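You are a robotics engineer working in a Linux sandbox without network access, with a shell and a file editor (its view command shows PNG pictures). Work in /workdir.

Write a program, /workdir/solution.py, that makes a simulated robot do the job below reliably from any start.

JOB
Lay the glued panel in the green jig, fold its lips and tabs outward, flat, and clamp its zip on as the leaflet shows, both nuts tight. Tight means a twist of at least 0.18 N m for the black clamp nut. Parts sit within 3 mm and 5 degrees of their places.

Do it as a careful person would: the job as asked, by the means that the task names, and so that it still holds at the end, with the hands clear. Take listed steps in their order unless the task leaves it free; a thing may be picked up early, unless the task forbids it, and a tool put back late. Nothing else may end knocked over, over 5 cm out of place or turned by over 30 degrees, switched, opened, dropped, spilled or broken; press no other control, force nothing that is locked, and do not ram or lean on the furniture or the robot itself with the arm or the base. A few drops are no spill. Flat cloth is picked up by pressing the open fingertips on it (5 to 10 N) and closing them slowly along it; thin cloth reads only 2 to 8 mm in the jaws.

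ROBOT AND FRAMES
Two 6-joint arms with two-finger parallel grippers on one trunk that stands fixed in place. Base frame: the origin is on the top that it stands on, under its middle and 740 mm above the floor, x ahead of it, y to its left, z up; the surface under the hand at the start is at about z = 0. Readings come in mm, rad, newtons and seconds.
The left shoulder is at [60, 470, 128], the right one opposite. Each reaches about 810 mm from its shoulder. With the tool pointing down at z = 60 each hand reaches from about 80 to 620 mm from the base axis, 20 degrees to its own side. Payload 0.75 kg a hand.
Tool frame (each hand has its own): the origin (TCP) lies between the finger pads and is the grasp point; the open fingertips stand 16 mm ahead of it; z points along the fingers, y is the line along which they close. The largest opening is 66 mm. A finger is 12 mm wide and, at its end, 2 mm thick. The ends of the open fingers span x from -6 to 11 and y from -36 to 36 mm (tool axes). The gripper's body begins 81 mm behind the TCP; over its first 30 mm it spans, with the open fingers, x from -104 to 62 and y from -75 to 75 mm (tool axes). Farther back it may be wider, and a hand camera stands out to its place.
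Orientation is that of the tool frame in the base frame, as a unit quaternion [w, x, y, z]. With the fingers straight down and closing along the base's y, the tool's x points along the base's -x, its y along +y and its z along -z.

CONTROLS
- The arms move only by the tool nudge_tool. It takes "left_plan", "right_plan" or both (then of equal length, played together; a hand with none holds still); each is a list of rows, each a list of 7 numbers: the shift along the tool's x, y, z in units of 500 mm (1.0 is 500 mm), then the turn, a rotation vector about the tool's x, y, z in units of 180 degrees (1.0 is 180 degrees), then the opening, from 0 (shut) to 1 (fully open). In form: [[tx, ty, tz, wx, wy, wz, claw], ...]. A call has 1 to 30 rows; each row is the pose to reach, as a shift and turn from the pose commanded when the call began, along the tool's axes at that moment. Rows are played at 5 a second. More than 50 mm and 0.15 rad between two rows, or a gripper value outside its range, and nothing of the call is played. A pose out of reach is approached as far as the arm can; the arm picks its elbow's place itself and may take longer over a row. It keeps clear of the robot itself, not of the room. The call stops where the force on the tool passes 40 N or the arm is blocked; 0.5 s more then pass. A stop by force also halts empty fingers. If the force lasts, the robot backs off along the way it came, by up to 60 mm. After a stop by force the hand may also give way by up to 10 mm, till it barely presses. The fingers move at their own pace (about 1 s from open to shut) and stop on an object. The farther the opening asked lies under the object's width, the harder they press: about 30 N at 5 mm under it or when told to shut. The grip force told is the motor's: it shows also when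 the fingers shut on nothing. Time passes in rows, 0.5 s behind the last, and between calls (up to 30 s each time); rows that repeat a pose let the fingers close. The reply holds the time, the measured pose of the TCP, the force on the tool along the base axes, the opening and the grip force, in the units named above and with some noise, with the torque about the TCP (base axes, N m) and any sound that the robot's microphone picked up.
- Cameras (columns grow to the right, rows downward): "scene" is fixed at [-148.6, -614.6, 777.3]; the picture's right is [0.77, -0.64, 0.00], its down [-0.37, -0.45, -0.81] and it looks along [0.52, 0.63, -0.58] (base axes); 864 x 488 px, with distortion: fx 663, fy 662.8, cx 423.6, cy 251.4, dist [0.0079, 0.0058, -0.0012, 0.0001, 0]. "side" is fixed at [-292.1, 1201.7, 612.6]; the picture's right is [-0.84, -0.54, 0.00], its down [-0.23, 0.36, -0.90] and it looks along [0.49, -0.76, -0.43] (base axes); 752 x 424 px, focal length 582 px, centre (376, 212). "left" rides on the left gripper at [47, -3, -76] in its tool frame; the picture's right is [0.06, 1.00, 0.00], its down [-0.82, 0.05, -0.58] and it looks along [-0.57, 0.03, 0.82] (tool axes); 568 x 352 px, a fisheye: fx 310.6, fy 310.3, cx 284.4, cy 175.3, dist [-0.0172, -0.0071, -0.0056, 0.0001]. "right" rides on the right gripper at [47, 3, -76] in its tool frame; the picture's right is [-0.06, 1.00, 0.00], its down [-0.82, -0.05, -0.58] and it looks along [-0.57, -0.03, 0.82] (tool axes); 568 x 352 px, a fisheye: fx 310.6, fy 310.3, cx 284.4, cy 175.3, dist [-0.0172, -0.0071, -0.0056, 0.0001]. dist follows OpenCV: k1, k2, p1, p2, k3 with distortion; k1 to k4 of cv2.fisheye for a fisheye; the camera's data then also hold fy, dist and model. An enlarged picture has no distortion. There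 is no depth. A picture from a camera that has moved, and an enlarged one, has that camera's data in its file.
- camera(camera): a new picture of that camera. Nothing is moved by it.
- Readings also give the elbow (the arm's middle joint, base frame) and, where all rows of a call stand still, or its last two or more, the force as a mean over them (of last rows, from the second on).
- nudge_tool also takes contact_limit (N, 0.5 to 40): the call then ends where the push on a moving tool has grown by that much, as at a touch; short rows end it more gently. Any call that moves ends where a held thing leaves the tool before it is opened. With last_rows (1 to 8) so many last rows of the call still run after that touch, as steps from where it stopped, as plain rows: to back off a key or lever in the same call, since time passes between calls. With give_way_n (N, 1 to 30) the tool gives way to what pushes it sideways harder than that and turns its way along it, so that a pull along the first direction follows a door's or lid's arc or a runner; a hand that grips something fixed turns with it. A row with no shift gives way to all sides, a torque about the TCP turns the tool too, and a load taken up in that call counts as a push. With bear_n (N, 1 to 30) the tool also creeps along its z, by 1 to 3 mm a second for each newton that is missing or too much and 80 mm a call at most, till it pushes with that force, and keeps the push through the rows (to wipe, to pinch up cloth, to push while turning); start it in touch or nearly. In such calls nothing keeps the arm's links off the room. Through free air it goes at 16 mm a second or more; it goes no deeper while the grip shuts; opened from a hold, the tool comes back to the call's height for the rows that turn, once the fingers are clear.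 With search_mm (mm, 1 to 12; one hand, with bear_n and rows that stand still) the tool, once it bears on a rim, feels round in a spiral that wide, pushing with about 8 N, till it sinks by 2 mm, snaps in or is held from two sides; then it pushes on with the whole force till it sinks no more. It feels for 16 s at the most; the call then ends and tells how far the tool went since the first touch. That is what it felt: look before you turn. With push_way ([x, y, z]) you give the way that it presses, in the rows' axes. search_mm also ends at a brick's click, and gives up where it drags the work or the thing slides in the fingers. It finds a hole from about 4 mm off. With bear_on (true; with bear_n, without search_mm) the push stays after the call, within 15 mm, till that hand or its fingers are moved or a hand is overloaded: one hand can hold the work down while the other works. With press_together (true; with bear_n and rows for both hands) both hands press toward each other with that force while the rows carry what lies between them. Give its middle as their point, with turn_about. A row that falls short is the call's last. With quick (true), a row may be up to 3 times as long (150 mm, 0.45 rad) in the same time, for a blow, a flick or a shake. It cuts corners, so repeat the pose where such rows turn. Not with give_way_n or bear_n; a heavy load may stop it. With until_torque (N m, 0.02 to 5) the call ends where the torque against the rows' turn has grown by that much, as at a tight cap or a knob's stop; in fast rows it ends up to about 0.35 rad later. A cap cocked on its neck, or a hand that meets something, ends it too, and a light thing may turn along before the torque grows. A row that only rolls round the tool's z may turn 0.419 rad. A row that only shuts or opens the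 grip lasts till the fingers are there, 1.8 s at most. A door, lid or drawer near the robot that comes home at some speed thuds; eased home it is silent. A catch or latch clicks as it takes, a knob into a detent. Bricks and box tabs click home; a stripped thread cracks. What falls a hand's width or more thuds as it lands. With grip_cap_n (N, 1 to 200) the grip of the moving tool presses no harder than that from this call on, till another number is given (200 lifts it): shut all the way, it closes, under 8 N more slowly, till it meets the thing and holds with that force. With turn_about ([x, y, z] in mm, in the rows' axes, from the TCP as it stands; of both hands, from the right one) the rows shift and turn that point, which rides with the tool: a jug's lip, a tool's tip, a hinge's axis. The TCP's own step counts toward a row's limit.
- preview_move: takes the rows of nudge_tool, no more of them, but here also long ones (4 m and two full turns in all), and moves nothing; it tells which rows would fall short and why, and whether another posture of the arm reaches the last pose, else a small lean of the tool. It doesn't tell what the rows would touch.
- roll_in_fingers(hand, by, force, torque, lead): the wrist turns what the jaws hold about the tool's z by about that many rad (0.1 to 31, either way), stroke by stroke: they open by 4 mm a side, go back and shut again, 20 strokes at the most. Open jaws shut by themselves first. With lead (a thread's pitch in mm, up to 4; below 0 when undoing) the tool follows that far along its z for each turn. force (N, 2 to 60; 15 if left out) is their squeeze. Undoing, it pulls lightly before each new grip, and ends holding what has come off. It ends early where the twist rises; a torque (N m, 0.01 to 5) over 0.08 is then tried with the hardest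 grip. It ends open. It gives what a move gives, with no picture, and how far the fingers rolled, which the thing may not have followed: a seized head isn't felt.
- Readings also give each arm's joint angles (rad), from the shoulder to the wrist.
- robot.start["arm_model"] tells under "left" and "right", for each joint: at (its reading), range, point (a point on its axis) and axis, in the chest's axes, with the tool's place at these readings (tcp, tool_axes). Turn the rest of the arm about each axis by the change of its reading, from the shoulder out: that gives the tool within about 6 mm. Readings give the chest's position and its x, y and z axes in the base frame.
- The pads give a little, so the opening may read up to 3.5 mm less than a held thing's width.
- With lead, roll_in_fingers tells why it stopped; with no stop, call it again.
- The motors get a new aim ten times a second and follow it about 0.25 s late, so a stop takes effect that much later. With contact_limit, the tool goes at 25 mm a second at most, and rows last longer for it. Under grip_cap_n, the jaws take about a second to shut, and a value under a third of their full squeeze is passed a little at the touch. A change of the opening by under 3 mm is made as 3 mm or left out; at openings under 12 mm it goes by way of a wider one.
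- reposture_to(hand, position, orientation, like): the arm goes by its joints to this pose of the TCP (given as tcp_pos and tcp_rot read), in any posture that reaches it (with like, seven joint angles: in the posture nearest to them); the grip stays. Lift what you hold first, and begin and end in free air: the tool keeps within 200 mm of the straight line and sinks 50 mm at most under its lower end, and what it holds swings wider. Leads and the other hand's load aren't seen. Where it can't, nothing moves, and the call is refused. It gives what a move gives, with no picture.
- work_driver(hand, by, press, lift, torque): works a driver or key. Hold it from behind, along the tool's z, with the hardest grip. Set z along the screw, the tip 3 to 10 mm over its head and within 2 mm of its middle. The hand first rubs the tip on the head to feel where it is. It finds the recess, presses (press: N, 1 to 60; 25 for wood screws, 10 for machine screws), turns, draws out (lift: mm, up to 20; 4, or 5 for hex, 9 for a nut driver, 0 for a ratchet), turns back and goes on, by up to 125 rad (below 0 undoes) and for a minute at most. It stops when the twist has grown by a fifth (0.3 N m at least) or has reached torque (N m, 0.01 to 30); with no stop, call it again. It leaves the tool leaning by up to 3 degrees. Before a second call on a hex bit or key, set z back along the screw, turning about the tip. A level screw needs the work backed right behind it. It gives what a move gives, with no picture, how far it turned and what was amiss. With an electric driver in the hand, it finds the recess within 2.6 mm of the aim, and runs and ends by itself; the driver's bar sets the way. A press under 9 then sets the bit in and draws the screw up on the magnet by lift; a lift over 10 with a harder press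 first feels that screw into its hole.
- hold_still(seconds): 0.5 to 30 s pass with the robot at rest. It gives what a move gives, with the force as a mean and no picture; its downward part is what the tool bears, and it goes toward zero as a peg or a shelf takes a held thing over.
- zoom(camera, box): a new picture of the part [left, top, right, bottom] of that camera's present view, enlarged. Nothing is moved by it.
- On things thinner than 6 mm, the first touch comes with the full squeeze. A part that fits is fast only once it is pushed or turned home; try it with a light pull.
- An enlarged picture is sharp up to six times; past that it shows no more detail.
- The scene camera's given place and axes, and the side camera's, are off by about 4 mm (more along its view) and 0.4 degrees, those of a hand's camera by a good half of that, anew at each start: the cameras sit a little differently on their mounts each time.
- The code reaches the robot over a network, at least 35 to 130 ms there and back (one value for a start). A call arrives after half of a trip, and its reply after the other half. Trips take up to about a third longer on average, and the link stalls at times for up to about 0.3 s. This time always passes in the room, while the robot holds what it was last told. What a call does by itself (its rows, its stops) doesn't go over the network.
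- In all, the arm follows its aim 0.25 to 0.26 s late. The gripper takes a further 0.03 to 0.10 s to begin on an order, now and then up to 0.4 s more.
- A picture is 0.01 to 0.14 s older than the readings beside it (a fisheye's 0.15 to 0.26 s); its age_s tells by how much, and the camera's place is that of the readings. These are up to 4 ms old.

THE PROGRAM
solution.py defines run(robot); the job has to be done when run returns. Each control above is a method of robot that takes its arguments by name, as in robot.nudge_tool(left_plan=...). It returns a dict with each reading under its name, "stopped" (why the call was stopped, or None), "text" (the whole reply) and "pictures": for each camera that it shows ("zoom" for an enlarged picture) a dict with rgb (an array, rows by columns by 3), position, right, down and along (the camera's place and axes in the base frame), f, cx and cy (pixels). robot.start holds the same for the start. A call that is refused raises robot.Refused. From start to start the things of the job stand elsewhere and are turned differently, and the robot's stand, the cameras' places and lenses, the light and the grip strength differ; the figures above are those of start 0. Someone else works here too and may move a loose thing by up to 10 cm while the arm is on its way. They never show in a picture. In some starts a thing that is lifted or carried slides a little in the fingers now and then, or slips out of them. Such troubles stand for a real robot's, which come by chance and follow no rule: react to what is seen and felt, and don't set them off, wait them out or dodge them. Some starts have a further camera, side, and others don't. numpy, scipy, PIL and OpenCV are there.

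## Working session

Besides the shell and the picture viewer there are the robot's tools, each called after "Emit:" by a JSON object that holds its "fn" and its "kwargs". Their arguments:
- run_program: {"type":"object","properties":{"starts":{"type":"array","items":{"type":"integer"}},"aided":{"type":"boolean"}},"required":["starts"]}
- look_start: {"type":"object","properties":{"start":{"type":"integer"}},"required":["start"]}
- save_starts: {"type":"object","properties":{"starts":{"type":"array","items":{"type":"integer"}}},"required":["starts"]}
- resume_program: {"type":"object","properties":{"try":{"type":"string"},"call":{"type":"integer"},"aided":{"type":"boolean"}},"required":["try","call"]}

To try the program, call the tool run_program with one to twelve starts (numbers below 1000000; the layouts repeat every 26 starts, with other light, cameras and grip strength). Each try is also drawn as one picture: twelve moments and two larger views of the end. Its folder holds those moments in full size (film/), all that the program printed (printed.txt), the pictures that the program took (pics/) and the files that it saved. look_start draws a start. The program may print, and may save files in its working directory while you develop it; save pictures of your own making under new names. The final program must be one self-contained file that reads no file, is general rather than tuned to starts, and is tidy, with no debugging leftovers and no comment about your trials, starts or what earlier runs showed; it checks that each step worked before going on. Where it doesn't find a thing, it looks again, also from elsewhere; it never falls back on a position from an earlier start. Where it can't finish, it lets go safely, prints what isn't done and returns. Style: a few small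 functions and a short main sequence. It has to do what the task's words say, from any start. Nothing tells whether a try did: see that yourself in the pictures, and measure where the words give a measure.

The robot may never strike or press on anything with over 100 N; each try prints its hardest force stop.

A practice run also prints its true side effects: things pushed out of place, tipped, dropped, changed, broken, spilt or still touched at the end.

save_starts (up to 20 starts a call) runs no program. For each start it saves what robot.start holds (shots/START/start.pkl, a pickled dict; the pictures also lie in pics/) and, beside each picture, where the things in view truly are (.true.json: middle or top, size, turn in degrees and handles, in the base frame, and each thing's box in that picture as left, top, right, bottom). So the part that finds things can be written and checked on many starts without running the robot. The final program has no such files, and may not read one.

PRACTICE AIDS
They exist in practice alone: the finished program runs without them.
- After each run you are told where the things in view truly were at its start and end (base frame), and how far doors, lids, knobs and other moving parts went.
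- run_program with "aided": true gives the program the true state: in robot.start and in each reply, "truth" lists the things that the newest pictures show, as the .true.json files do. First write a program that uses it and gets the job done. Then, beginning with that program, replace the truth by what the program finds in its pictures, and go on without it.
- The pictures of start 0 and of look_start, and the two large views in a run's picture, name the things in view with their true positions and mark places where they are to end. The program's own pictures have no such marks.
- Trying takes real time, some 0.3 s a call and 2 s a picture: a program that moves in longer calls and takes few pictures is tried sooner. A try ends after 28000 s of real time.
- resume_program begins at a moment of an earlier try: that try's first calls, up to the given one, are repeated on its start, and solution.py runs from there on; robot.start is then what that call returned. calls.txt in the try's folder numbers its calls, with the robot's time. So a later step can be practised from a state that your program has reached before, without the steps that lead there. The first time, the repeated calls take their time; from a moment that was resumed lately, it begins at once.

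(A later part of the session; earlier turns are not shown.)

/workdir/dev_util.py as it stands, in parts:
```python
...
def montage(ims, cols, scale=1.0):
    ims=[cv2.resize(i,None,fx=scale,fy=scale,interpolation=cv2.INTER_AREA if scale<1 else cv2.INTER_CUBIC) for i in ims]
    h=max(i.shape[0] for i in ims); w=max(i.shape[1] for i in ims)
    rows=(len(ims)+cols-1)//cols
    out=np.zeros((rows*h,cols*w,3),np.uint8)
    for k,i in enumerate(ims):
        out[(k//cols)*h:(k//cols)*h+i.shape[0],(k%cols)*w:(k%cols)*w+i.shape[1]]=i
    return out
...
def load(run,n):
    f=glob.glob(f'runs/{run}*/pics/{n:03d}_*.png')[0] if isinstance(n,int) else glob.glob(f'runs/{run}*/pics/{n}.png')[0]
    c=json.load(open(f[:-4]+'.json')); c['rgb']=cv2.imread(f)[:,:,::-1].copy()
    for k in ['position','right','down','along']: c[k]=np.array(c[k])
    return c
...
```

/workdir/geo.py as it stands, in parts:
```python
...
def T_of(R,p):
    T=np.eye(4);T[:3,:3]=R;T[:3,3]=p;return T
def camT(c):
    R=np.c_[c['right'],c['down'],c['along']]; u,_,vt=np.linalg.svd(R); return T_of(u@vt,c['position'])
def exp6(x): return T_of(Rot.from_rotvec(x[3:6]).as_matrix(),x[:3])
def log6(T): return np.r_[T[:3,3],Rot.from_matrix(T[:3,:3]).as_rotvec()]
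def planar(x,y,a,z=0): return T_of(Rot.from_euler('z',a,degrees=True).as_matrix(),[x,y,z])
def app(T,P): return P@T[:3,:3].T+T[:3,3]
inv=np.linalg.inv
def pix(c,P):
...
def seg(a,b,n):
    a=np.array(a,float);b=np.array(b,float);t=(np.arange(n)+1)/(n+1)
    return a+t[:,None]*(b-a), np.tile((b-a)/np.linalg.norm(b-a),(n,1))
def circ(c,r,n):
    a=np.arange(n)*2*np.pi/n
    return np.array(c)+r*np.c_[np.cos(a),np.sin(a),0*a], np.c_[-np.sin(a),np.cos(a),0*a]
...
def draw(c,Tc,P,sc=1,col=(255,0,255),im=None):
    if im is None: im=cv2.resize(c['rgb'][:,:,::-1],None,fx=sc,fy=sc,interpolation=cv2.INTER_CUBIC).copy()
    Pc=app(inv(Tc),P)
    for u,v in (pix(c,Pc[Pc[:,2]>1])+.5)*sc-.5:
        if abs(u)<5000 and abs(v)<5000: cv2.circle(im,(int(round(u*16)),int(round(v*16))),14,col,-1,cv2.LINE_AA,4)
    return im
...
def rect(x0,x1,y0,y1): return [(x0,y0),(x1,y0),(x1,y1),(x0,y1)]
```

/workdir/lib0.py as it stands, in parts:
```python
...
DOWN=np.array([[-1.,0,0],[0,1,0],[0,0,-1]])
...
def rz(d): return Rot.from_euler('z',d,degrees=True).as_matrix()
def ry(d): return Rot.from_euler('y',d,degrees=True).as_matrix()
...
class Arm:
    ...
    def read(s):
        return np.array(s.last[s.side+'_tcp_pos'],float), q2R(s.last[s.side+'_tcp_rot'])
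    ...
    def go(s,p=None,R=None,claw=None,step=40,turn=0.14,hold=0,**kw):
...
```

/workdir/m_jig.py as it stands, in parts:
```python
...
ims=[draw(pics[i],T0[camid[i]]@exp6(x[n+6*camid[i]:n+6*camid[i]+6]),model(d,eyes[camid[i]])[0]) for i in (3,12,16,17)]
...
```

View /workdir/v/m1.png

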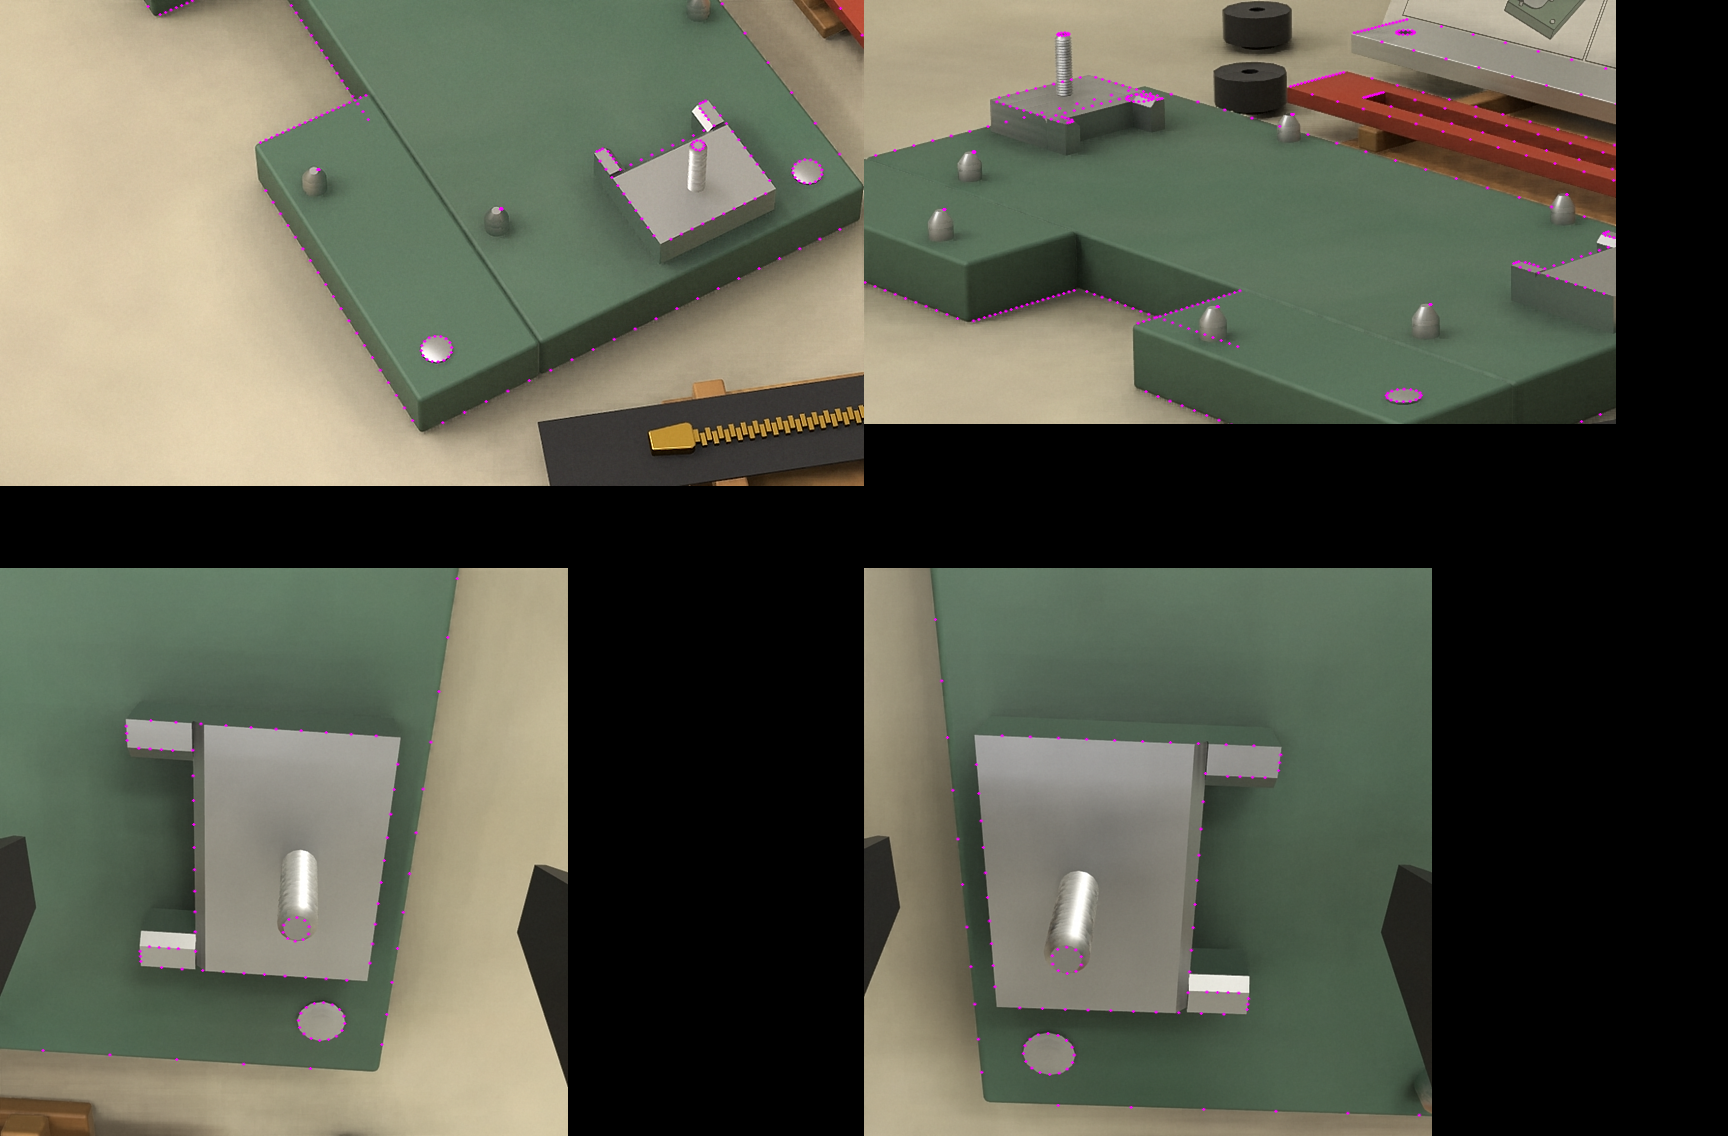

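```bash
cd /workdir
cat > m_cal.py <<'EOF'
from geo import *
POLY=[(53.3,-155.5),(53.3,155.5),(-114.3,155.5),(-114.3,40.5),(-70.3,40.5),(-70.3,-40.5),(-114.3,-40.5),(-114.3,-155.5)]
def jig_model(eye):
    E=[];K=[]
    poly=np.array(POLY)
    for a,b in zip(poly,np.roll(poly,-1,0)):
        nrm=np.array([b[1]-a[1],a[0]-b[0]]); vis=nrm@(eye[:2]-(a+b)/2)>0; z=0 if vis else 19.5
        E.append(seg([*a,z],[*b,z],int(np.linalg.norm(b-a)/5))); K.append(0)
    for s in(1,-1):
        poly=np.array(rect(-22,22,*sorted([s*117,s*149])))
        for a,b in zip(poly,np.roll(poly,-1,0)):
            if abs(a[1])==117 and abs(b[1])==117: continue
            E.append(seg([*b,31.3],[*a,31.3],8)); K.append(1)
        for x in(-100.5,39.5):
            P,t=circ([x,s*142,20.5],4.85,8); E.append((P,-t)); K.append(1)
    return np.vstack([e[0] for e in E]),np.vstack([e[1] for e in E]),np.concatenate([[k]*len(e[0]) for e,k in zip(E,K)])
def green(f): return (f[...,1]-np.maximum(f[...,0],f[...,2]))/(f.sum(-1)/3+20)
def findg(c,Tc,P,Tg,rad):
    Pc=app(inv(Tc),P); uv=pix(c,Pc); t=pix(c,app(inv(Tc),P+0.1*Tg))-uv; t/=np.linalg.norm(t,axis=1,keepdims=True)+1e-12
    n=np.c_[-t[:,1],t[:,0]]; s=np.arange(-rad-3,rad+3.01,.5)
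    if 'f32' not in c: c['f32']=cv2.GaussianBlur(c['rgb'].astype(np.float32),(0,0),.6)
    prof=0
    for k in(-1,0,1):
        q=(uv+k*t)[:,None]+s[None,:,None]*n[:,None]; q=q.astype(np.float32)
        prof=prof+cv2.remap(c['f32'],q[...,0],q[...,1],cv2.INTER_LINEAR)/3
    lum=prof.mean(2); gr=green(prof)
    g=lum[:,7:-5]-lum[:,5:-7]; valid=(gr[:,:-12]>.09)&(gr[:,12:]<.06)&(lum[:,12:]>60)
    sc=g*valid; j=sc[:,1:-1].argmax(1)+1; i=np.arange(len(j))
    a,b,d=g[i,j-1],g[i,j],g[i,j+1]; off=s[6:-6][j]+.5*np.clip(.5*(a-d)/(a-2*b+d-1e-9),-1,1)
    H,W=c['rgb'].shape[:2]; q=uv+off[:,None]*n; m=4
    ok=(sc[i,j]>3)&(b>=a)&(b>=d)&(q[:,0]>m)&(q[:,0]<W-m)&(q[:,1]>m)&(q[:,1]<H-m)&(Pc[:,2]>0)
    return q,n,ok
def fit(c,T,rads=(40,30,20,12,8,4,2,2)):
    x=np.zeros(6)
    for rad in rads:
        Tc=T@exp6(x); P,t,K=jig_model(Tc[:3,3]); uv,n,ok=findg(c,Tc,P,t,rad)
        if rad>5: ok&=K==0
        f=lambda x:np.r_[((pix(c,app(inv(T@exp6(x)),P[ok]))-uv[ok])*n[ok]).sum(1),x/np.array([10,10,10,.08,.08,.08])*max(rad/4,.3)]
        r=least_squares(f,x,loss='cauchy',f_scale=rad/5,x_scale='jac',max_nfev=20); x=r.x
    return T@exp6(x),P[ok],uv[ok],n[ok],r.fun[:-6],inv(r.jac.T@r.jac)
if __name__=='__main__':
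  for st,J in((4,planar(335.5,115,0)),(3,planar(326,99,-1)),(0,planar(336,170,-1))):
    D=pickle.load(open(f'runs/007_start{st}/calib.pkl','rb')); ims=[]
    for k,L in enumerate(D['log']):
        c=L['pic']; T=inv(J)@camT(c)
        Tc,P,uv,n,res,cov=fit(c,T); c.pop('f32')
        L.update(Tc=Tc,P=P,uv=uv,n=n,res=res,cov=cov)
        dp=Tc[:3,3]-T[:3,3]; dr=np.degrees(Rot.from_matrix(Tc[:3,:3]@T[:3,:3].T).as_rotvec())
        if k%4==0: print(st,k,L['side'],len(P),round(np.median(np.abs(res)),2),dp,dr,np.sqrt(np.diag(cov))[:3]*.3)
        if k in(1,20,40): ims.append(draw(c,Tc,P))
    D['J']=J; pickle.dump(D,open(f'cal{st}.pkl','wb'))
    cv2.imwrite(f'v/c{st}.png',montage(ims,3))
EOF
time python3 m_cal.py
```

```text
4 0 left 168 0.15 [1.6  3.89 3.35] [-2.08  1.08 -0.58] [0.27 0.28 0.07]
4 4 left 174 0.12 [0.48 4.15 3.27] [-1.54  1.53 -1.32] [0.45 0.61 0.13]
4 8 left 191 0.16 [2.62 4.42 2.15] [-1.93  1.62 -0.91] [0.44 0.42 0.09]
4 12 left 163 0.12 [-0.29  3.96  0.99] [-1.44  1.48 -1.07] [0.45 0.43 0.11]
4 16 left 166 0.17 [ 0.73  4.04 -0.2 ] [-2.    1.32 -0.68] [0.34 0.27 0.08]
4 20 left 151 0.15 [ 2.22  4.09 -0.75] [-1.55  2.1  -0.72] [0.37 0.2  0.11]
4 24 left 143 0.13 [ 2.01  3.49 -0.72] [-2.06  1.74 -0.55] [0.26 0.16 0.08]
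4 28 left 162 0.12 [0.96 2.21 4.06] [-1.95  1.3  -0.42] [0.26 0.36 0.11]
4 32 left 140 0.1 [-0.15  2.32  2.58] [-1.36  0.93 -0.45] [0.32 0.57 0.12]
4 36 right 83 0.08 [ -2.24 -25.6   -4.86] [ 0.03 -3.52  4.33] [0.65 0.42 0.19]
4 40 right 114 0.14 [-0.1   4.5  -4.01] [-0.13 -4.68  4.27] [0.19 0.23 0.27]
4 44 right 81 0.09 [  1.96 -29.97  -9.93] [ 2.67 -3.56  6.3 ] [0.49 0.4  0.3 ]
4 48 right 129 0.15 [-0.8   5.43 -3.17] [ 0.49 -4.27  4.12] [0.22 0.18 0.15]
3 0 left 165 0.16 [ -9.15 -12.99  -7.  ] [ 1.98 -1.76 -5.12] [0.24 0.26 0.08]
3 4 left 170 0.13 [-10.34 -12.53  -7.36] [ 1.93 -2.42 -4.31] [0.42 0.48 0.13]
3 8 left 162 0.15 [ -8.55 -14.57  -5.6 ] [ 2.   -1.67 -4.18] [0.42 0.42 0.1 ]
3 12 left 146 0.13 [ -2.87 -13.36  -3.62] [ 2.24 -1.71 -4.8 ] [0.47 0.45 0.11]
3 16 left 149 0.18 [ -4.1  -15.41  -2.36] [ 2.12 -1.21 -4.86] [0.33 0.29 0.12]
3 20 left 141 0.19 [ -3.27 -17.16   0.86] [ 2.35 -0.67 -4.62] [0.48 0.24 0.15]
3 24 left 137 0.16 [ -3.81 -19.27  -0.07] [ 2.23 -0.51 -4.85] [0.28 0.18 0.09]
3 28 left 143 0.15 [-10.11 -13.69  -5.55] [ 1.78 -1.99 -5.11] [0.28 0.32 0.13]
3 32 left 110 0.11 [-12.07 -14.21  -9.77] [ 2.53 -2.86 -5.22] [0.43 0.4  0.14]
3 36 right 113 0.1 [-12.54 -16.54  -0.36] [-0.35 -1.32  4.1 ] [0.26 0.16 0.11]
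3 40 right 165 0.19 [-12.24 -14.86  -0.96] [-0.53 -2.35  4.29] [0.2  0.19 0.19]
3 44 right 118 0.11 [-12.26 -16.43  -1.22] [-0.04 -1.26  4.09] [0.44 0.26 0.19]
3 48 right 159 0.13 [-11.24 -15.18  -0.59] [-0.02 -1.94  4.13] [0.27 0.2  0.16]
0 0 left 152 0.13 [0.54 8.14 0.92] [0.71 0.73 2.6 ] [0.28 0.28 0.07]
0 4 left 140 0.13 [-4.44  6.99 -3.07] [ 0.85 -0.19  2.38] [0.46 0.91 0.18]
0 8 left 172 0.13 [ 0.01  7.7  -1.01] [0.61 0.09 2.43] [0.49 0.38 0.09]
0 12 left 158 0.11 [-1.03  9.21 -1.84] [-0.25 -0.01  2.43] [0.48 0.45 0.11]
0 16 left 148 0.19 [ 0.17 10.02 -1.77] [-0.77 -0.19  2.77] [0.34 0.28 0.1 ]
0 20 left 164 0.17 [ 1.41 10.66 -1.68] [-1.    0.12  2.63] [0.33 0.21 0.12]
0 24 left 145 0.13 [ 1.54  9.11 -1.27] [-0.77  0.41  2.95] [0.31 0.21 0.09]
0 28 left 156 0.12 [0.92 6.67 0.67] [1.06 0.53 2.65] [0.33 0.33 0.11]
0 32 left 127 0.11 [-0.35  7.93 -0.88] [0.61 0.94 2.81] [0.36 0.39 0.1 ]
0 36 right 135 0.14 [ 1.1   6.88 -4.79] [-0.98  0.95 -4.29] [0.17 0.17 0.09]
0 40 right 129 0.12 [-3.32  8.16 -3.32] [-0.98  2.29 -3.71] [0.16 0.22 0.23]
0 44 right 80 0.06 [ 24.82 -26.79   8.91] [-1.23  7.39 -3.98] [1.26 0.87 0.27]
0 48 right 141 0.12 [-3.68  7.62 -3.4 ] [-1.15  1.84 -3.77] [0.19 0.15 0.13]
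real	0m10.005s
user	0m9.631s
sys	0m0.441s
```

```bash
cd /workdir; cat > m_kin.py <<'EOF'
from geo import *
import sys
def chain(m,q):
    T=np.eye(4); T[2,3]=128; ax=[];pt=[]
    for i in (0,1,3,4,5,6):
        a=np.array(m['axis'][i]);a=a/np.linalg.norm(a);p=np.array(m['point'][i])
        ax.append(T[:3,:3]@a); pt.append(app(T,p))
        R=Rot.from_rotvec(a*(q[len(ax)-1]-m['at'][i])).as_matrix(); T=T@T_of(R,p-R@p)
    A=np.array(m['tool_axes']).T; u,_,vt=np.linalg.svd(A)
    return T@T_of(u@vt,m['tcp']),np.array(ax),np.array(pt)
def grav(m,q):
    T,ax,pt=chain(m,q)
    # masses at: upper arm, forearm, wrist, hand
    M=[(0.8,(pt[1]*.4+pt[2]*.6),2),(0.55,(pt[2]*.45+pt[4]*.55),3),(0.3,pt[4],4),(0.75,app(T,np.array([-8,0,-110.])),6)]
    tau=np.zeros(6)
    for ms,c,n in M:
        for j in range(n): tau[j]+=ax[j]@np.cross(c-pt[j],[0,0,-9.81*ms])/1000
    return tau
def ik(m,T,q):
    q=q.copy()
    for _ in range(6):
        Tq,ax,pt=chain(m,q); e=np.r_[T[:3,3]-Tq[:3,3],Rot.from_matrix(T[:3,:3]@Tq[:3,:3].T).as_rotvec()]
        q+=np.linalg.solve(np.r_[np.cross(ax,Tq[:3,3]-pt).T,ax.T],e)
    return q
def q2R(q): return Rot.from_quat([q[1],q[2],q[3],q[0]]).as_matrix()
def data(st,side):
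    D=pickle.load(open(f'cal{st}.pkl','rb')); m=D['start']['arm_model'][side]; out=[]
    qp=None
    for L in D['log']:
        if L['side']!=side: continue
        r=L['read']; q=np.array(r[side+'_joint angles'])[[0,1,3,4,5,6]]
        L['q']=q; L['tau']=grav(m,q); L['qc']=ik(m,T_of(L['cmd'][1],L['cmd'][0]),q); L['dir']=np.sign(q-qp) if qp is not None else 0*q; L['dq']=q-qp if qp is not None else 0*q; qp=q
        L['Tr']=T_of(q2R(r[side+'_tcp_rot']),r[side+'_tcp_pos']); out.append(L)
    return D,m,out
if __name__=='__main__':
  for st in (4,3,0):
    D,m,out=data(st,'left')
    e=np.array([log6(inv(chain(m,L['q'])[0])@L['Tr']) for L in out]); print('fk err',e.mean(0)*[1,1,1,57,57,57],e.std(0)*[1,1,1,57,57,57])
    e=np.array([log6(inv(chain(m,L['q'])[0])@camT(L['pic'])) for L in out]); print('cam',e.mean(0)*[1,1,1,57,57,57],e.std(0)*[1,1,1,57,57,57])
    for name,use in [('off',[0,1,2]),('off+g',[0,1,2,3]),('+sign g',[0,1,2,3,5]),('+dir',[0,1,2,3,4]),('+dir+scale',[0,1,2,3,4,6]),('all',[0,1,2,3,4,5,6])]:
        def Tc(x,L):
            X=x.reshape(-1,6); dq=X[0]+X[3]*L['tau']+X[4]*L['dir']+X[5]*np.tanh(L['tau']/.05)+X[6]*(L['q']-out[0]['q'])
            J=D['J']@exp6(X[2]*[1,1,1,0,0,1])
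            return inv(J)@chain(m,L['q']+dq)[0]@inv(chain(m,L['q'])[0])@camT(L['pic'])@exp6(X[1])
        sd=np.array([[.05]*6,[3,3,3,.005,.005,.005],[10,10,.3,1,1,.05],[.02]*6,[.01]*6,[.02]*6,[.02]*6]); 
        for i in range(7):
            if i not in use: sd[i]*=1e-4
        sd=sd.ravel()
        for L in out: L['W']=np.linalg.cholesky(inv(L['cov']*.09+np.diag([.1,.1,.1,.0005,.0005,.0005])**2)).T
        f=lambda z:np.concatenate([L['W']@log6(inv(L['Tc'])@Tc(z*sd,L)) for L in out]+[z])
        r=least_squares(f,np.zeros(42),loss='soft_l1',f_scale=2,max_nfev=8); x=r.x*sd
        E=np.array([np.r_[app(inv(L['Tc']),app(Tc(x,L),np.array([0,-15,110.])))-[0,-15,110],log6(inv(L['Tc'])@Tc(x,L))[3:]*57.3] for L in out])
        print(st,name,round(r.cost),'tip err sd',E.std(0))
        if name in('+dir','all'): print((x.reshape(-1,6)*np.array([[57.3]*6,[1,1,1,57,57,57],[1,1,1,57,57,57]]+[[57.3]*6]*4))[use])
EOF
time python3 m_kin.py
```

```text
fk err [-0.03  0.09 -0.09  0.01 -0.01 -0.02] [0.26 0.24 0.27 0.06 0.08 0.06]
cam [ 47.3   -2.95 -76.58 -27.89 -26.28  83.18] [0.29 0.34 0.31 0.06 0.08 0.05]
4 off 310 tip err sd [0.38 0.56 0.37 0.14 0.12 0.11]
4 off+g 752 tip err sd [0.77 0.84 0.61 0.25 0.22 0.14]
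4 +sign g 2266 tip err sd [1.18 1.74 0.95 0.76 0.42 0.26]
4 +dir 1032 tip err sd [0.87 1.03 0.65 0.4  0.28 0.16]
[[-0.31 -0.11  0.07  1.71 -0.43 -0.87]
 [ 0.06 -0.11 -0.03  0.01 -0.01  0.  ]
 [-0.48 -1.41  0.   -0.    0.    0.49]
 [-0.   -0.03  0.06  0.01  0.01  0.  ]
 [ 0.04  0.01  0.   -0.01 -0.   -0.  ]]
4 +dir+scale 1027 tip err sd [0.88 1.02 0.66 0.4  0.29 0.15]
4 all 1011 tip err sd [0.89 0.98 0.64 0.41 0.29 0.16]
[[-0.3  -0.11  0.07  1.68 -0.42 -0.86]
 [ 0.05 -0.13 -0.03  0.01 -0.01  0.  ]
 [-0.49 -1.38  0.    0.   -0.    0.49]
 [ 0.   -0.04  0.06  0.    0.01  0.  ]
 [ 0.03  0.01 -0.   -0.   -0.   -0.  ]
 [-0.   -0.02  0.01  0.04  0.07  0.01]
 [ 0.01  0.01  0.01 -0.08 -0.01 -0.02]]
fk err [ 0.06  0.04  0.1  -0.01  0.01 -0.01] [0.26 0.25 0.32 0.06 0.06 0.06]
cam [ 47.1   -2.39 -76.63 -28.   -26.35  83.22] [0.46 0.24 0.35 0.05 0.1  0.05]
3 off 2013 tip err sd [1.59 2.77 0.98 1.27 0.57 0.11]
3 off+g 1546 tip err sd [1.47 2.64 1.11 1.21 0.58 0.19]
3 +sign g 2106 tip err sd [1.45 2.62 1.16 1.27 0.61 0.25]
3 +dir 2565 tip err sd [1.42 2.77 1.2  1.27 0.59 0.27]
[[ 2.17  0.64 -0.35 -2.32  0.78 -1.57]
 [-0.65  0.2   0.   -0.01 -0.01  0.02]
 [-0.89  4.94 -0.   -0.    0.    0.71]
 [-0.    0.11 -0.24 -0.02 -0.01  0.  ]
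 [-0.03 -0.1   0.02  0.   -0.03 -0.02]]
3 +dir+scale 2768 tip err sd [1.97 2.87 1.12 1.23 0.6  0.23]
3 all 2617 tip err sd [1.47 2.73 1.13 1.32 0.63 0.28]
[[ 2.13  0.6  -0.37 -2.23  0.67 -1.57]
 [-0.62  0.19 -0.01 -0.01 -0.01  0.02]
 [-0.85  4.61 -0.   -0.    0.    0.78]
 [-0.    0.11 -0.24 -0.01 -0.01  0.  ]
 [-0.02 -0.11  0.01 -0.01 -0.03 -0.02]
 [ 0.    0.1  -0.06 -0.08 -0.11  0.  ]
 [ 0.01 -0.1   0.08  0.09  0.01 -0.03]]
fk err [ 0.04  0.01  0.11 -0.01 -0.    0.  ] [0.21 0.25 0.3  0.07 0.07 0.06]
cam [ 47.01  -3.13 -76.52 -27.98 -26.33  83.28] [0.41 0.32 0.28 0.05 0.06 0.05]
0 off 1041 tip err sd [0.77 0.83 0.58 0.22 0.24 0.16]
0 off+g 1665 tip err sd [0.73 1.35 0.63 0.27 0.21 0.12]
0 +sign g 2402 tip err sd [0.95 1.66 0.83 0.34 0.26 0.15]
0 +dir 2147 tip err sd [0.78 1.53 0.68 0.31 0.22 0.12]
[[-0.96 -0.34  0.22  0.6   0.18  1.49]
 [ 0.91 -0.09 -0.06 -0.01  0.03 -0.  ]
 [ 0.21 -2.41 -0.    0.   -0.   -0.08]
 [-0.   -0.03  0.15  0.02 -0.02  0.  ]
 [ 0.04  0.03 -0.03 -0.06 -0.   -0.01]]
0 +dir+scale 1131 tip err sd [0.67 1.07 0.47 0.22 0.24 0.1 ]
0 all 878 tip err sd [0.83 0.75 0.57 0.23 0.28 0.15]
[[-0.5  -0.66  0.23  0.91 -0.49  3.27]
 [ 3.31 -0.11 -0.27 -0.2   0.15  0.04]
 [-0.41 -4.27 -0.   -0.    0.    1.39]
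 [ 0.    0.05  0.17  0.02 -0.02  0.  ]
 [ 0.02 -0.04 -0.05 -0.04 -0.05  0.02]
 [-0.   -0.11  0.04 -0.02  0.07  0.06]
 [ 0.13  0.09 -0.1  -0.18 -0.14 -0.07]]
real	1m19.382s
user	1m30.273s
sys	0m0.165s
```

```bash
cd /workdir; cat > m_kin2.py <<'EOF'
from m_kin import *
def Ad(T):
    R=T[:3,:3];p=T[:3,3];K=np.array([[0,-p[2],p[1]],[p[2],0,-p[0]],[-p[1],p[0],0]]); return np.block([[R,K@R],[0*R,R]])
for st in (4,3,0):
    D,m,out=data(st,'left')
    for L in out:
        L['W']=np.linalg.cholesky(inv(L['cov']*.09+np.diag([.1,.1,.1,.0005,.0005,.0005])**2)).T
        L['mount']=inv(chain(m,L['q'])[0])@camT(L['pic'])
        L['B']=[np.ones(6),None,None,L['tau'],L['dir'],np.tanh(L['tau']/.05),L['q']-out[0]['q'],np.sign(L['qc']-L['q'])]
    for name,use in [('off',[0,1,2]),('off+g',[0,1,2,3]),('+sign g',[0,1,2,3,5]),('+dir',[0,1,2,3,4]),('+dir+scale',[0,1,2,3,4,6]),('all',[0,1,2,3,4,5,6])]:
        sd=np.array([[.05]*6,[3,3,3,.005,.005,.005],[10,10,.3,1e-6,1e-6,.05],[.02]*6,[.01]*6,[.02]*6,[.02]*6]); 
        for i in range(7):
            if i not in use: sd[i]*=1e-4
        sd=sd.ravel(); x=np.zeros(42)
        for it in range(8):
            X=x.reshape(-1,6); A=[];b=[];E=[];cost=0
            for L in out:
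                dq=sum(X[i]*L['B'][i] for i in (0,3,4,5,6)); J=D['J']@exp6(X[2])
                T,ax,pt=chain(m,L['q']+dq); C=T@L['mount']@exp6(X[1]); Tc=inv(J)@C
                Jq=Ad(inv(C))@np.r_[np.cross(pt,ax).T,ax.T]
                M=np.hstack([Jq,np.eye(6),-Ad(inv(Tc))]+[Jq*L['B'][i] for i in (3,4,5,6)])
                e=log6(inv(Tc)@L['Tc']); r=L['W']@e; w=1/np.sqrt(1+r@r/20) if it>1 else 1; cost+=20*np.log(1+r@r/20)
                A.append(w*L['W']@M); b.append(w*r); E.append(np.r_[e[:3]+np.cross(e[3:],[0,-15,110.]),e[3:]*57.3])
            A=np.vstack(A+[np.diag(1/sd)]); b=np.concatenate(b+[-x/sd]); x=x+np.linalg.lstsq(A*sd,b,rcond=None)[0]*sd
        print(st,name,round(cost),'tip err mad',np.median(np.abs(E),0)*1.48)
        if name in('all',): print((x.reshape(-1,6)*np.array([[57.3]*6,[1,1,1,57,57,57],[1,1,1,57,57,57]]+[[57.3]*6]*4))[use])
EOF
time python3 m_kin2.py
```

```text
4 off 445 tip err mad [0.39 0.34 0.33 0.12 0.1  0.07]
4 off+g 407 tip err mad [0.37 0.39 0.31 0.12 0.1  0.08]
4 +sign g 405 tip err mad [0.36 0.39 0.33 0.12 0.1  0.07]
4 +dir 382 tip err mad [0.31 0.34 0.36 0.11 0.1  0.08]
4 +dir+scale 381 tip err mad [0.32 0.36 0.35 0.11 0.09 0.07]
4 all 379 tip err mad [0.31 0.34 0.34 0.12 0.09 0.07]
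[[-0.78  0.06 -0.57  2.2  -0.55 -2.02]
 [ 0.66 -0.31 -1.93 -0.25  0.15  0.12]
 [ 0.05 -1.99  0.49  0.   -0.   -0.02]
 [ 0.   -0.03  0.24 -0.26  0.17 -0.01]
 [ 0.   -0.   -0.02 -0.04 -0.01 -0.01]
 [ 0.    0.01 -0.09 -0.02 -0.02 -0.14]
 [-0.    0.18 -0.03 -0.12 -0.03  0.  ]]
3 off 954 tip err mad [0.55 0.36 0.5  0.15 0.18 0.12]
3 off+g 856 tip err mad [0.58 0.45 0.32 0.14 0.16 0.14]
3 +sign g 851 tip err mad [0.55 0.49 0.33 0.15 0.15 0.14]
3 +dir 735 tip err mad [0.53 0.34 0.2  0.14 0.14 0.09]
3 +dir+scale 703 tip err mad [0.56 0.42 0.32 0.13 0.15 0.09]
3 all 691 tip err mad [0.59 0.34 0.25 0.12 0.15 0.09]
[[ 2.47 -0.16 -0.77 -3.09  1.21 -2.37]
 [-0.42 -0.33  1.21 -0.2  -0.25 -0.16]
 [-2.58 10.96  0.14  0.   -0.   -0.5 ]
 [-0.    0.1   0.16  0.32 -0.54  0.01]
 [-0.01 -0.03 -0.04 -0.07 -0.02 -0.06]
 [ 0.   -0.03 -0.12 -0.1   0.04  0.18]
 [-0.18 -0.91 -0.36 -0.67 -0.38  0.02]]
0 off 772 tip err mad [0.27 0.62 0.42 0.14 0.15 0.09]
0 off+g 711 tip err mad [0.43 0.63 0.44 0.15 0.18 0.06]
0 +sign g 703 tip err mad [0.39 0.57 0.42 0.15 0.18 0.07]
0 +dir 665 tip err mad [0.45 0.63 0.43 0.18 0.18 0.08]
0 +dir+scale 658 tip err mad [0.46 0.59 0.47 0.2  0.17 0.08]
0 all 636 tip err mad [0.52 0.58 0.42 0.19 0.16 0.08]
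[[-0.7  -1.3   1.04  1.02 -0.3   2.82]
 [ 2.48 -1.   -1.93 -0.6   0.17  0.08]
 [-0.44 -4.04  0.02 -0.    0.    1.08]
 [-0.    0.22 -0.12  0.93 -0.79 -0.  ]
 [ 0.01 -0.01 -0.05 -0.05 -0.02 -0.  ]
 [-0.   -0.21  0.17 -0.1   0.14 -0.05]
 [ 0.04 -1.31 -0.05 -0.06  0.21  0.02]]
real	0m2.761s
user	0m5.008s
sys	0m0.083s
```

```bash
cd /workdir
cat > m_fr.py <<'EOF'
from m_kin import *
for st in (4,3,0):
  for side in('left','right'):
    D,m,out=data(st,side); out=out[1:]
    e=np.degrees([L['q']-L['qc'] for L in out]); d=np.array([L['dq'] for L in out]); tau=np.array([L['tau'] for L in out])
    s=''
    for j in range(6):
        ok=np.abs(d[:,j])>.03; A=np.c_[np.sign(d[:,j]),tau[:,j],np.ones(len(d))][ok]
        if j in (0,5,3): A=A[:,[0,2]]
        if j in (1,2,4): A=A[:,:2]
        x=np.linalg.lstsq(A,e[ok,j],rcond=None)[0]; s+=f' j{j+1} {x} sd {np.std(e[ok,j]-A@x):.2f};'
    print(st,side[0],s)
D,m,out=data(4,'left')
for L in out[:14]: print(np.degrees(L['dq']),np.degrees(L['q']-L['qc']),L['tau'][[1,2,4]])
EOF
python3 m_fr.py
```

```text
4 l  j1 [-0.13  0.22] sd 0.12; j2 [-0.9  0.1] sd 0.15; j3 [-0.49  0.03] sd 0.20; j4 [-0.14 -0.59] sd 0.17; j5 [-0.22  0.06] sd 0.18; j6 [-0.21  0.35] sd 0.15;
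4 r  j1 [-0.11  0.22] sd 0.12; j2 [-1.02  0.13] sd 0.18; j3 [-0.44  0.03] sd 0.40; j4 [-0.08 -1.03] sd 0.31; j5 [-0.22  0.52] sd 0.34; j6 [-0.24  0.48] sd 0.32;
3 l  j1 [-0.15  0.3 ] sd 0.12; j2 [-1.09  0.11] sd 0.18; j3 [-0.53  0.07] sd 0.26; j4 [-0.19 -0.79] sd 0.16; j5 [-0.19  1.47] sd 0.22; j6 [-0.21  0.4 ] sd 0.20;
3 r  j1 [-0.11  0.19] sd 0.08; j2 [-0.98  0.11] sd 0.15; j3 [-0.46  0.03] sd 0.11; j4 [-0.15 -1.04] sd 0.26; j5 [-0.29  0.96] sd 0.20; j6 [-0.3   0.54] sd 0.26;
0 l  j1 [-0.18  0.12] sd 0.10; j2 [-0.83  0.1 ] sd 0.11; j3 [-0.39  0.  ] sd 0.10; j4 [-0.19 -0.35] sd 0.13; j5 [-0.2   0.81] sd 0.15; j6 [-0.19  0.17] sd 0.19;
0 r  j1 [-0.13  0.23] sd 0.07; j2 [-1.01  0.13] sd 0.11; j3 [-0.39  0.04] sd 0.19; j4 [-0.14 -1.08] sd 0.22; j5 [-0.16  0.67] sd 0.19; j6 [-0.14  0.46] sd 0.22;
[0. 0. 0. 0. 0. 0.] [-0.   -0.53  0.7  -0.54  0.22 -0.12] [ 6.89  3.86 -0.04]
[ 11.75 -12.43  13.69 -17.02  -4.7   22.75] [ 0.01  1.64 -0.76 -0.39  0.41  0.04] [ 5.64  3.86 -0.02]
[ -4.53  13.01 -14.78  11.     4.01 -20.51] [ 0.18 -0.22  0.62 -0.89 -0.27  0.28] [ 6.96  3.88 -0.03]
[  6.99  -9.17  -0.11 -17.19   9.     4.7 ] [ 0.16  1.76  0.1  -0.14 -0.15  0.23] [ 6.13  3.95 -0.02]
[ -3.9    9.28 -14.5   15.18   4.01  19.6 ] [ 0.38 -0.2   0.66 -0.74 -0.35  0.21] [ 7.04  3.95 -0.03]
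[  1.03 -10.49  17.19 -18.11  -9.34 -12.61] [ 0.37  1.71 -0.42 -0.59  0.3   0.44] [6.04 3.99 0.01]
[ -1.72  -3.9    6.3   11.69   0.63 -16.79] [ 0.41  1.38 -0.2  -0.74 -0.52  0.4 ] [ 5.6   3.95 -0.01]
[ 3.09  7.56 -8.71 -9.11  2.81 20.17] [-0.04 -0.07  0.46 -0.41 -0.21 -0.08] [ 6.35  3.92 -0.04]
[ -6.19  11.52 -17.59  13.01  12.78 -18.96] [ 0.34 -0.17  0.4  -0.51 -0.29  0.46] [ 7.4   3.87 -0.1 ]
[ -4.3  -26.59  45.09 -16.27 -37.07 -45.32] [ 0.36  1.26 -0.21 -0.42  0.08  0.71] [4.78 3.93 0.13]
[-0.11 -0.11  4.81  3.38 -6.93  0.92] [ 0.46  1.14 -0.36 -0.96  0.37  0.54] [4.69 3.85 0.15]
[  5.1   23.61 -37.59  -0.69  32.43   1.26] [ 0.02 -0.23  0.62 -0.41 -0.16  0.22] [ 7.13  3.88 -0.06]
[  2.92 -18.91  15.7    4.81  -2.12  23.2 ] [ 0.12  1.46 -0.34 -0.46  0.34  0.01] [ 5.31  3.96 -0.  ]
[-5.1   9.51  4.7   3.27 -2.81 -7.79] [ 0.15 -0.49 -0.38 -0.64  0.37  0.46] [ 5.96  3.63 -0.13]
```

```bash
cd /workdir
cat > solution.py <<'EOF'
exec(open('/workdir/lib0.py').read())
def run(robot):
    log=[]
    a=Arm(robot,'left'); b=Arm(robot,'right')
    b.go([230,-300,120],rz(20)@ry(25)@DOWN) if False else None
    for arm,p in((a,[150,150,110]),(b,[120,-220,110])):
        arm.go([p[0]+60,p[1]*1.3,280],DOWN); arm.go([p[0]+60,p[1]*1.3,200],DOWN)
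        for claw in(1,.7,.48,.2,0):
            arm.go(claw=claw,hold=3)
            c=robot.camera(camera=arm.side)['pictures'][arm.side]
            z=robot.zoom(camera=arm.side,box=[160,40,410,290])['pictures']['zoom'] if claw in(1,.48,0) else None
            log.append(dict(side=arm.side,pic=c,zoom=z,w=arm.last[arm.side+'_gripper_width'],claw=claw))
        arm.go(claw=1,hold=3)
    pickle.dump(log,open('fing.pkl','wb'))
EOF
```

```text
(no output)
```

Emit:
{"fn": "run_program", "kwargs": {"starts": [4]}}

```text
start 4: the program ran to its end; ended at 30 s after 32 calls; force stops 0; side effects: none; picture: runs/008_start4/film.png
truly, at the start (base frame, mm): glued purse panel middle [232.0, 416.0, 15.0], turned -99.0 degrees; black zip middle [355.0, -118.0, 17.0], turned -20.0 degrees; white stiffener frame middle [332.0, -179.0, 15.0], turned -20.0 degrees; red press pad middle [438.0, 115.0, 17.0], turned -90.0 degrees; press bar middle [502.0, 115.0, 18.0], turned -90.0 degrees; black clamp nut middle [439.0, 270.0, 8.0], turned 130.0 degrees; black clamp nut middle [502.0, 337.0, 8.0], turned -74.0 degrees; letter e type middle [388.0, -467.0, 20.0], turned -90.0 degrees; letter r type middle [388.0, -511.0, 20.0], turned 90.0 degrees; letter t type middle [442.0, -489.0, 20.0], turned -90.0 degrees; letter m type middle [442.0, -533.0, 20.0], turned -90.0 degrees; slotted plate middle [370.0, -365.0, 17.0], turned 0.0 degrees; type board middle [415.0, -555.0, 5.0], turned -90.0 degrees; plate rest middle [370.0, -365.0, 7.0], turned -90.0 degrees; leaflet middle [609.0, -555.0, 133.0], turned -90.0 degrees; upper window lip middle [269.0, 410.0, 19.0], turned to 68.0 degrees (shut 0.0, open 110.0)
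truly, at the end (base frame, mm): glued purse panel middle [232.0, 416.0, 15.0], turned -99.0 degrees; black zip middle [355.0, -118.0, 17.0], turned -20.0 degrees; white stiffener frame middle [332.0, -179.0, 15.0], turned -20.0 degrees; red press pad middle [438.0, 115.0, 17.0], turned -90.0 degrees; press bar middle [502.0, 115.0, 18.0], turned -90.0 degrees; black clamp nut middle [439.0, 270.0, 8.0], turned 130.0 degrees; black clamp nut middle [502.0, 337.0, 8.0], turned -74.0 degrees; slotted plate middle [370.0, -365.0, 17.0], turned 0.0 degrees; plate rest middle [370.0, -365.0, 7.0], turned -90.0 degrees; zip rest middle [343.0, -148.0, 7.0], turned -110.0 degrees; lower window lip middle [256.0, 412.0, 19.0], turned to 68.0 degrees (shut 0.0, open 110.0); upper window lip middle [269.0, 410.0, 19.0], turned to 68.0 degrees (shut 0.0, open 110.0); panel rest middle [232.0, 416.0, 7.0], turned -99.0 degrees; letter e type middle [388.0, -467.0, 20.0], turned -90.0 degrees; bar rest middle [470.0, 115.0, 7.0], turned -90.0 degrees; letter r type middle [388.0, -511.0, 20.0], turned 90.0 degrees
truly, parts that move: upper window lip turns from 0 (shut) to 110 (open) degrees: 68 at the start, 68 to 68 on the way, 68 at the end; lower window lip turns from 0 (shut) to 110 (open) degrees: 68 at the start, 68 to 68 on the way, 68 at the end; first end tab turns from 0 (shut) to 110 (open) degrees: 68 at the start, 68 to 68 on the way, 68 at the end
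```

```bash
cd /workdir; python3 -c "
from dev_util import *
L=pickle.load(open('runs/008_start4/fing.pkl','rb'))
print([(l['claw'],l['w']) for l in L])
def b(x,s=1): return cv2.resize(((x[:,:,::-1]/255.)**.6*255).astype(np.uint8),None,fx=s,fy=s,interpolation=cv2.INTER_CUBIC)
ims=[b(L[i]['pic']['rgb']) for i in (0,2,3)]
z=[b(L[i]['zoom']['rgb']) for i in (0,2,4)]
cv2.imwrite('v/m1.png',np.vstack([np.hstack(ims),np.hstack(z)]))
print({k:v for k,v in L[0]['zoom'].items() if k!='rgb'})
"
```

```text
[(1, 66.1), (0.7, 45.9), (0.48, 31.9), (0.2, 12.9), (0, 0.0), (1, 66.1), (0.7, 45.9), (0.48, 31.9), (0.2, 12.9), (0, 0.0)]
{'position': array([160.3, 192.8, 278.8]), 'right': array([-0.06,  1.  ,  0.  ]), 'down': array([0.81, 0.05, 0.58]), 'along': array([ 0.58,  0.04, -0.81]), 'f': 615.0, 'cx': 282.3, 'cy': 310.2, 'age_s': 0.187}
```

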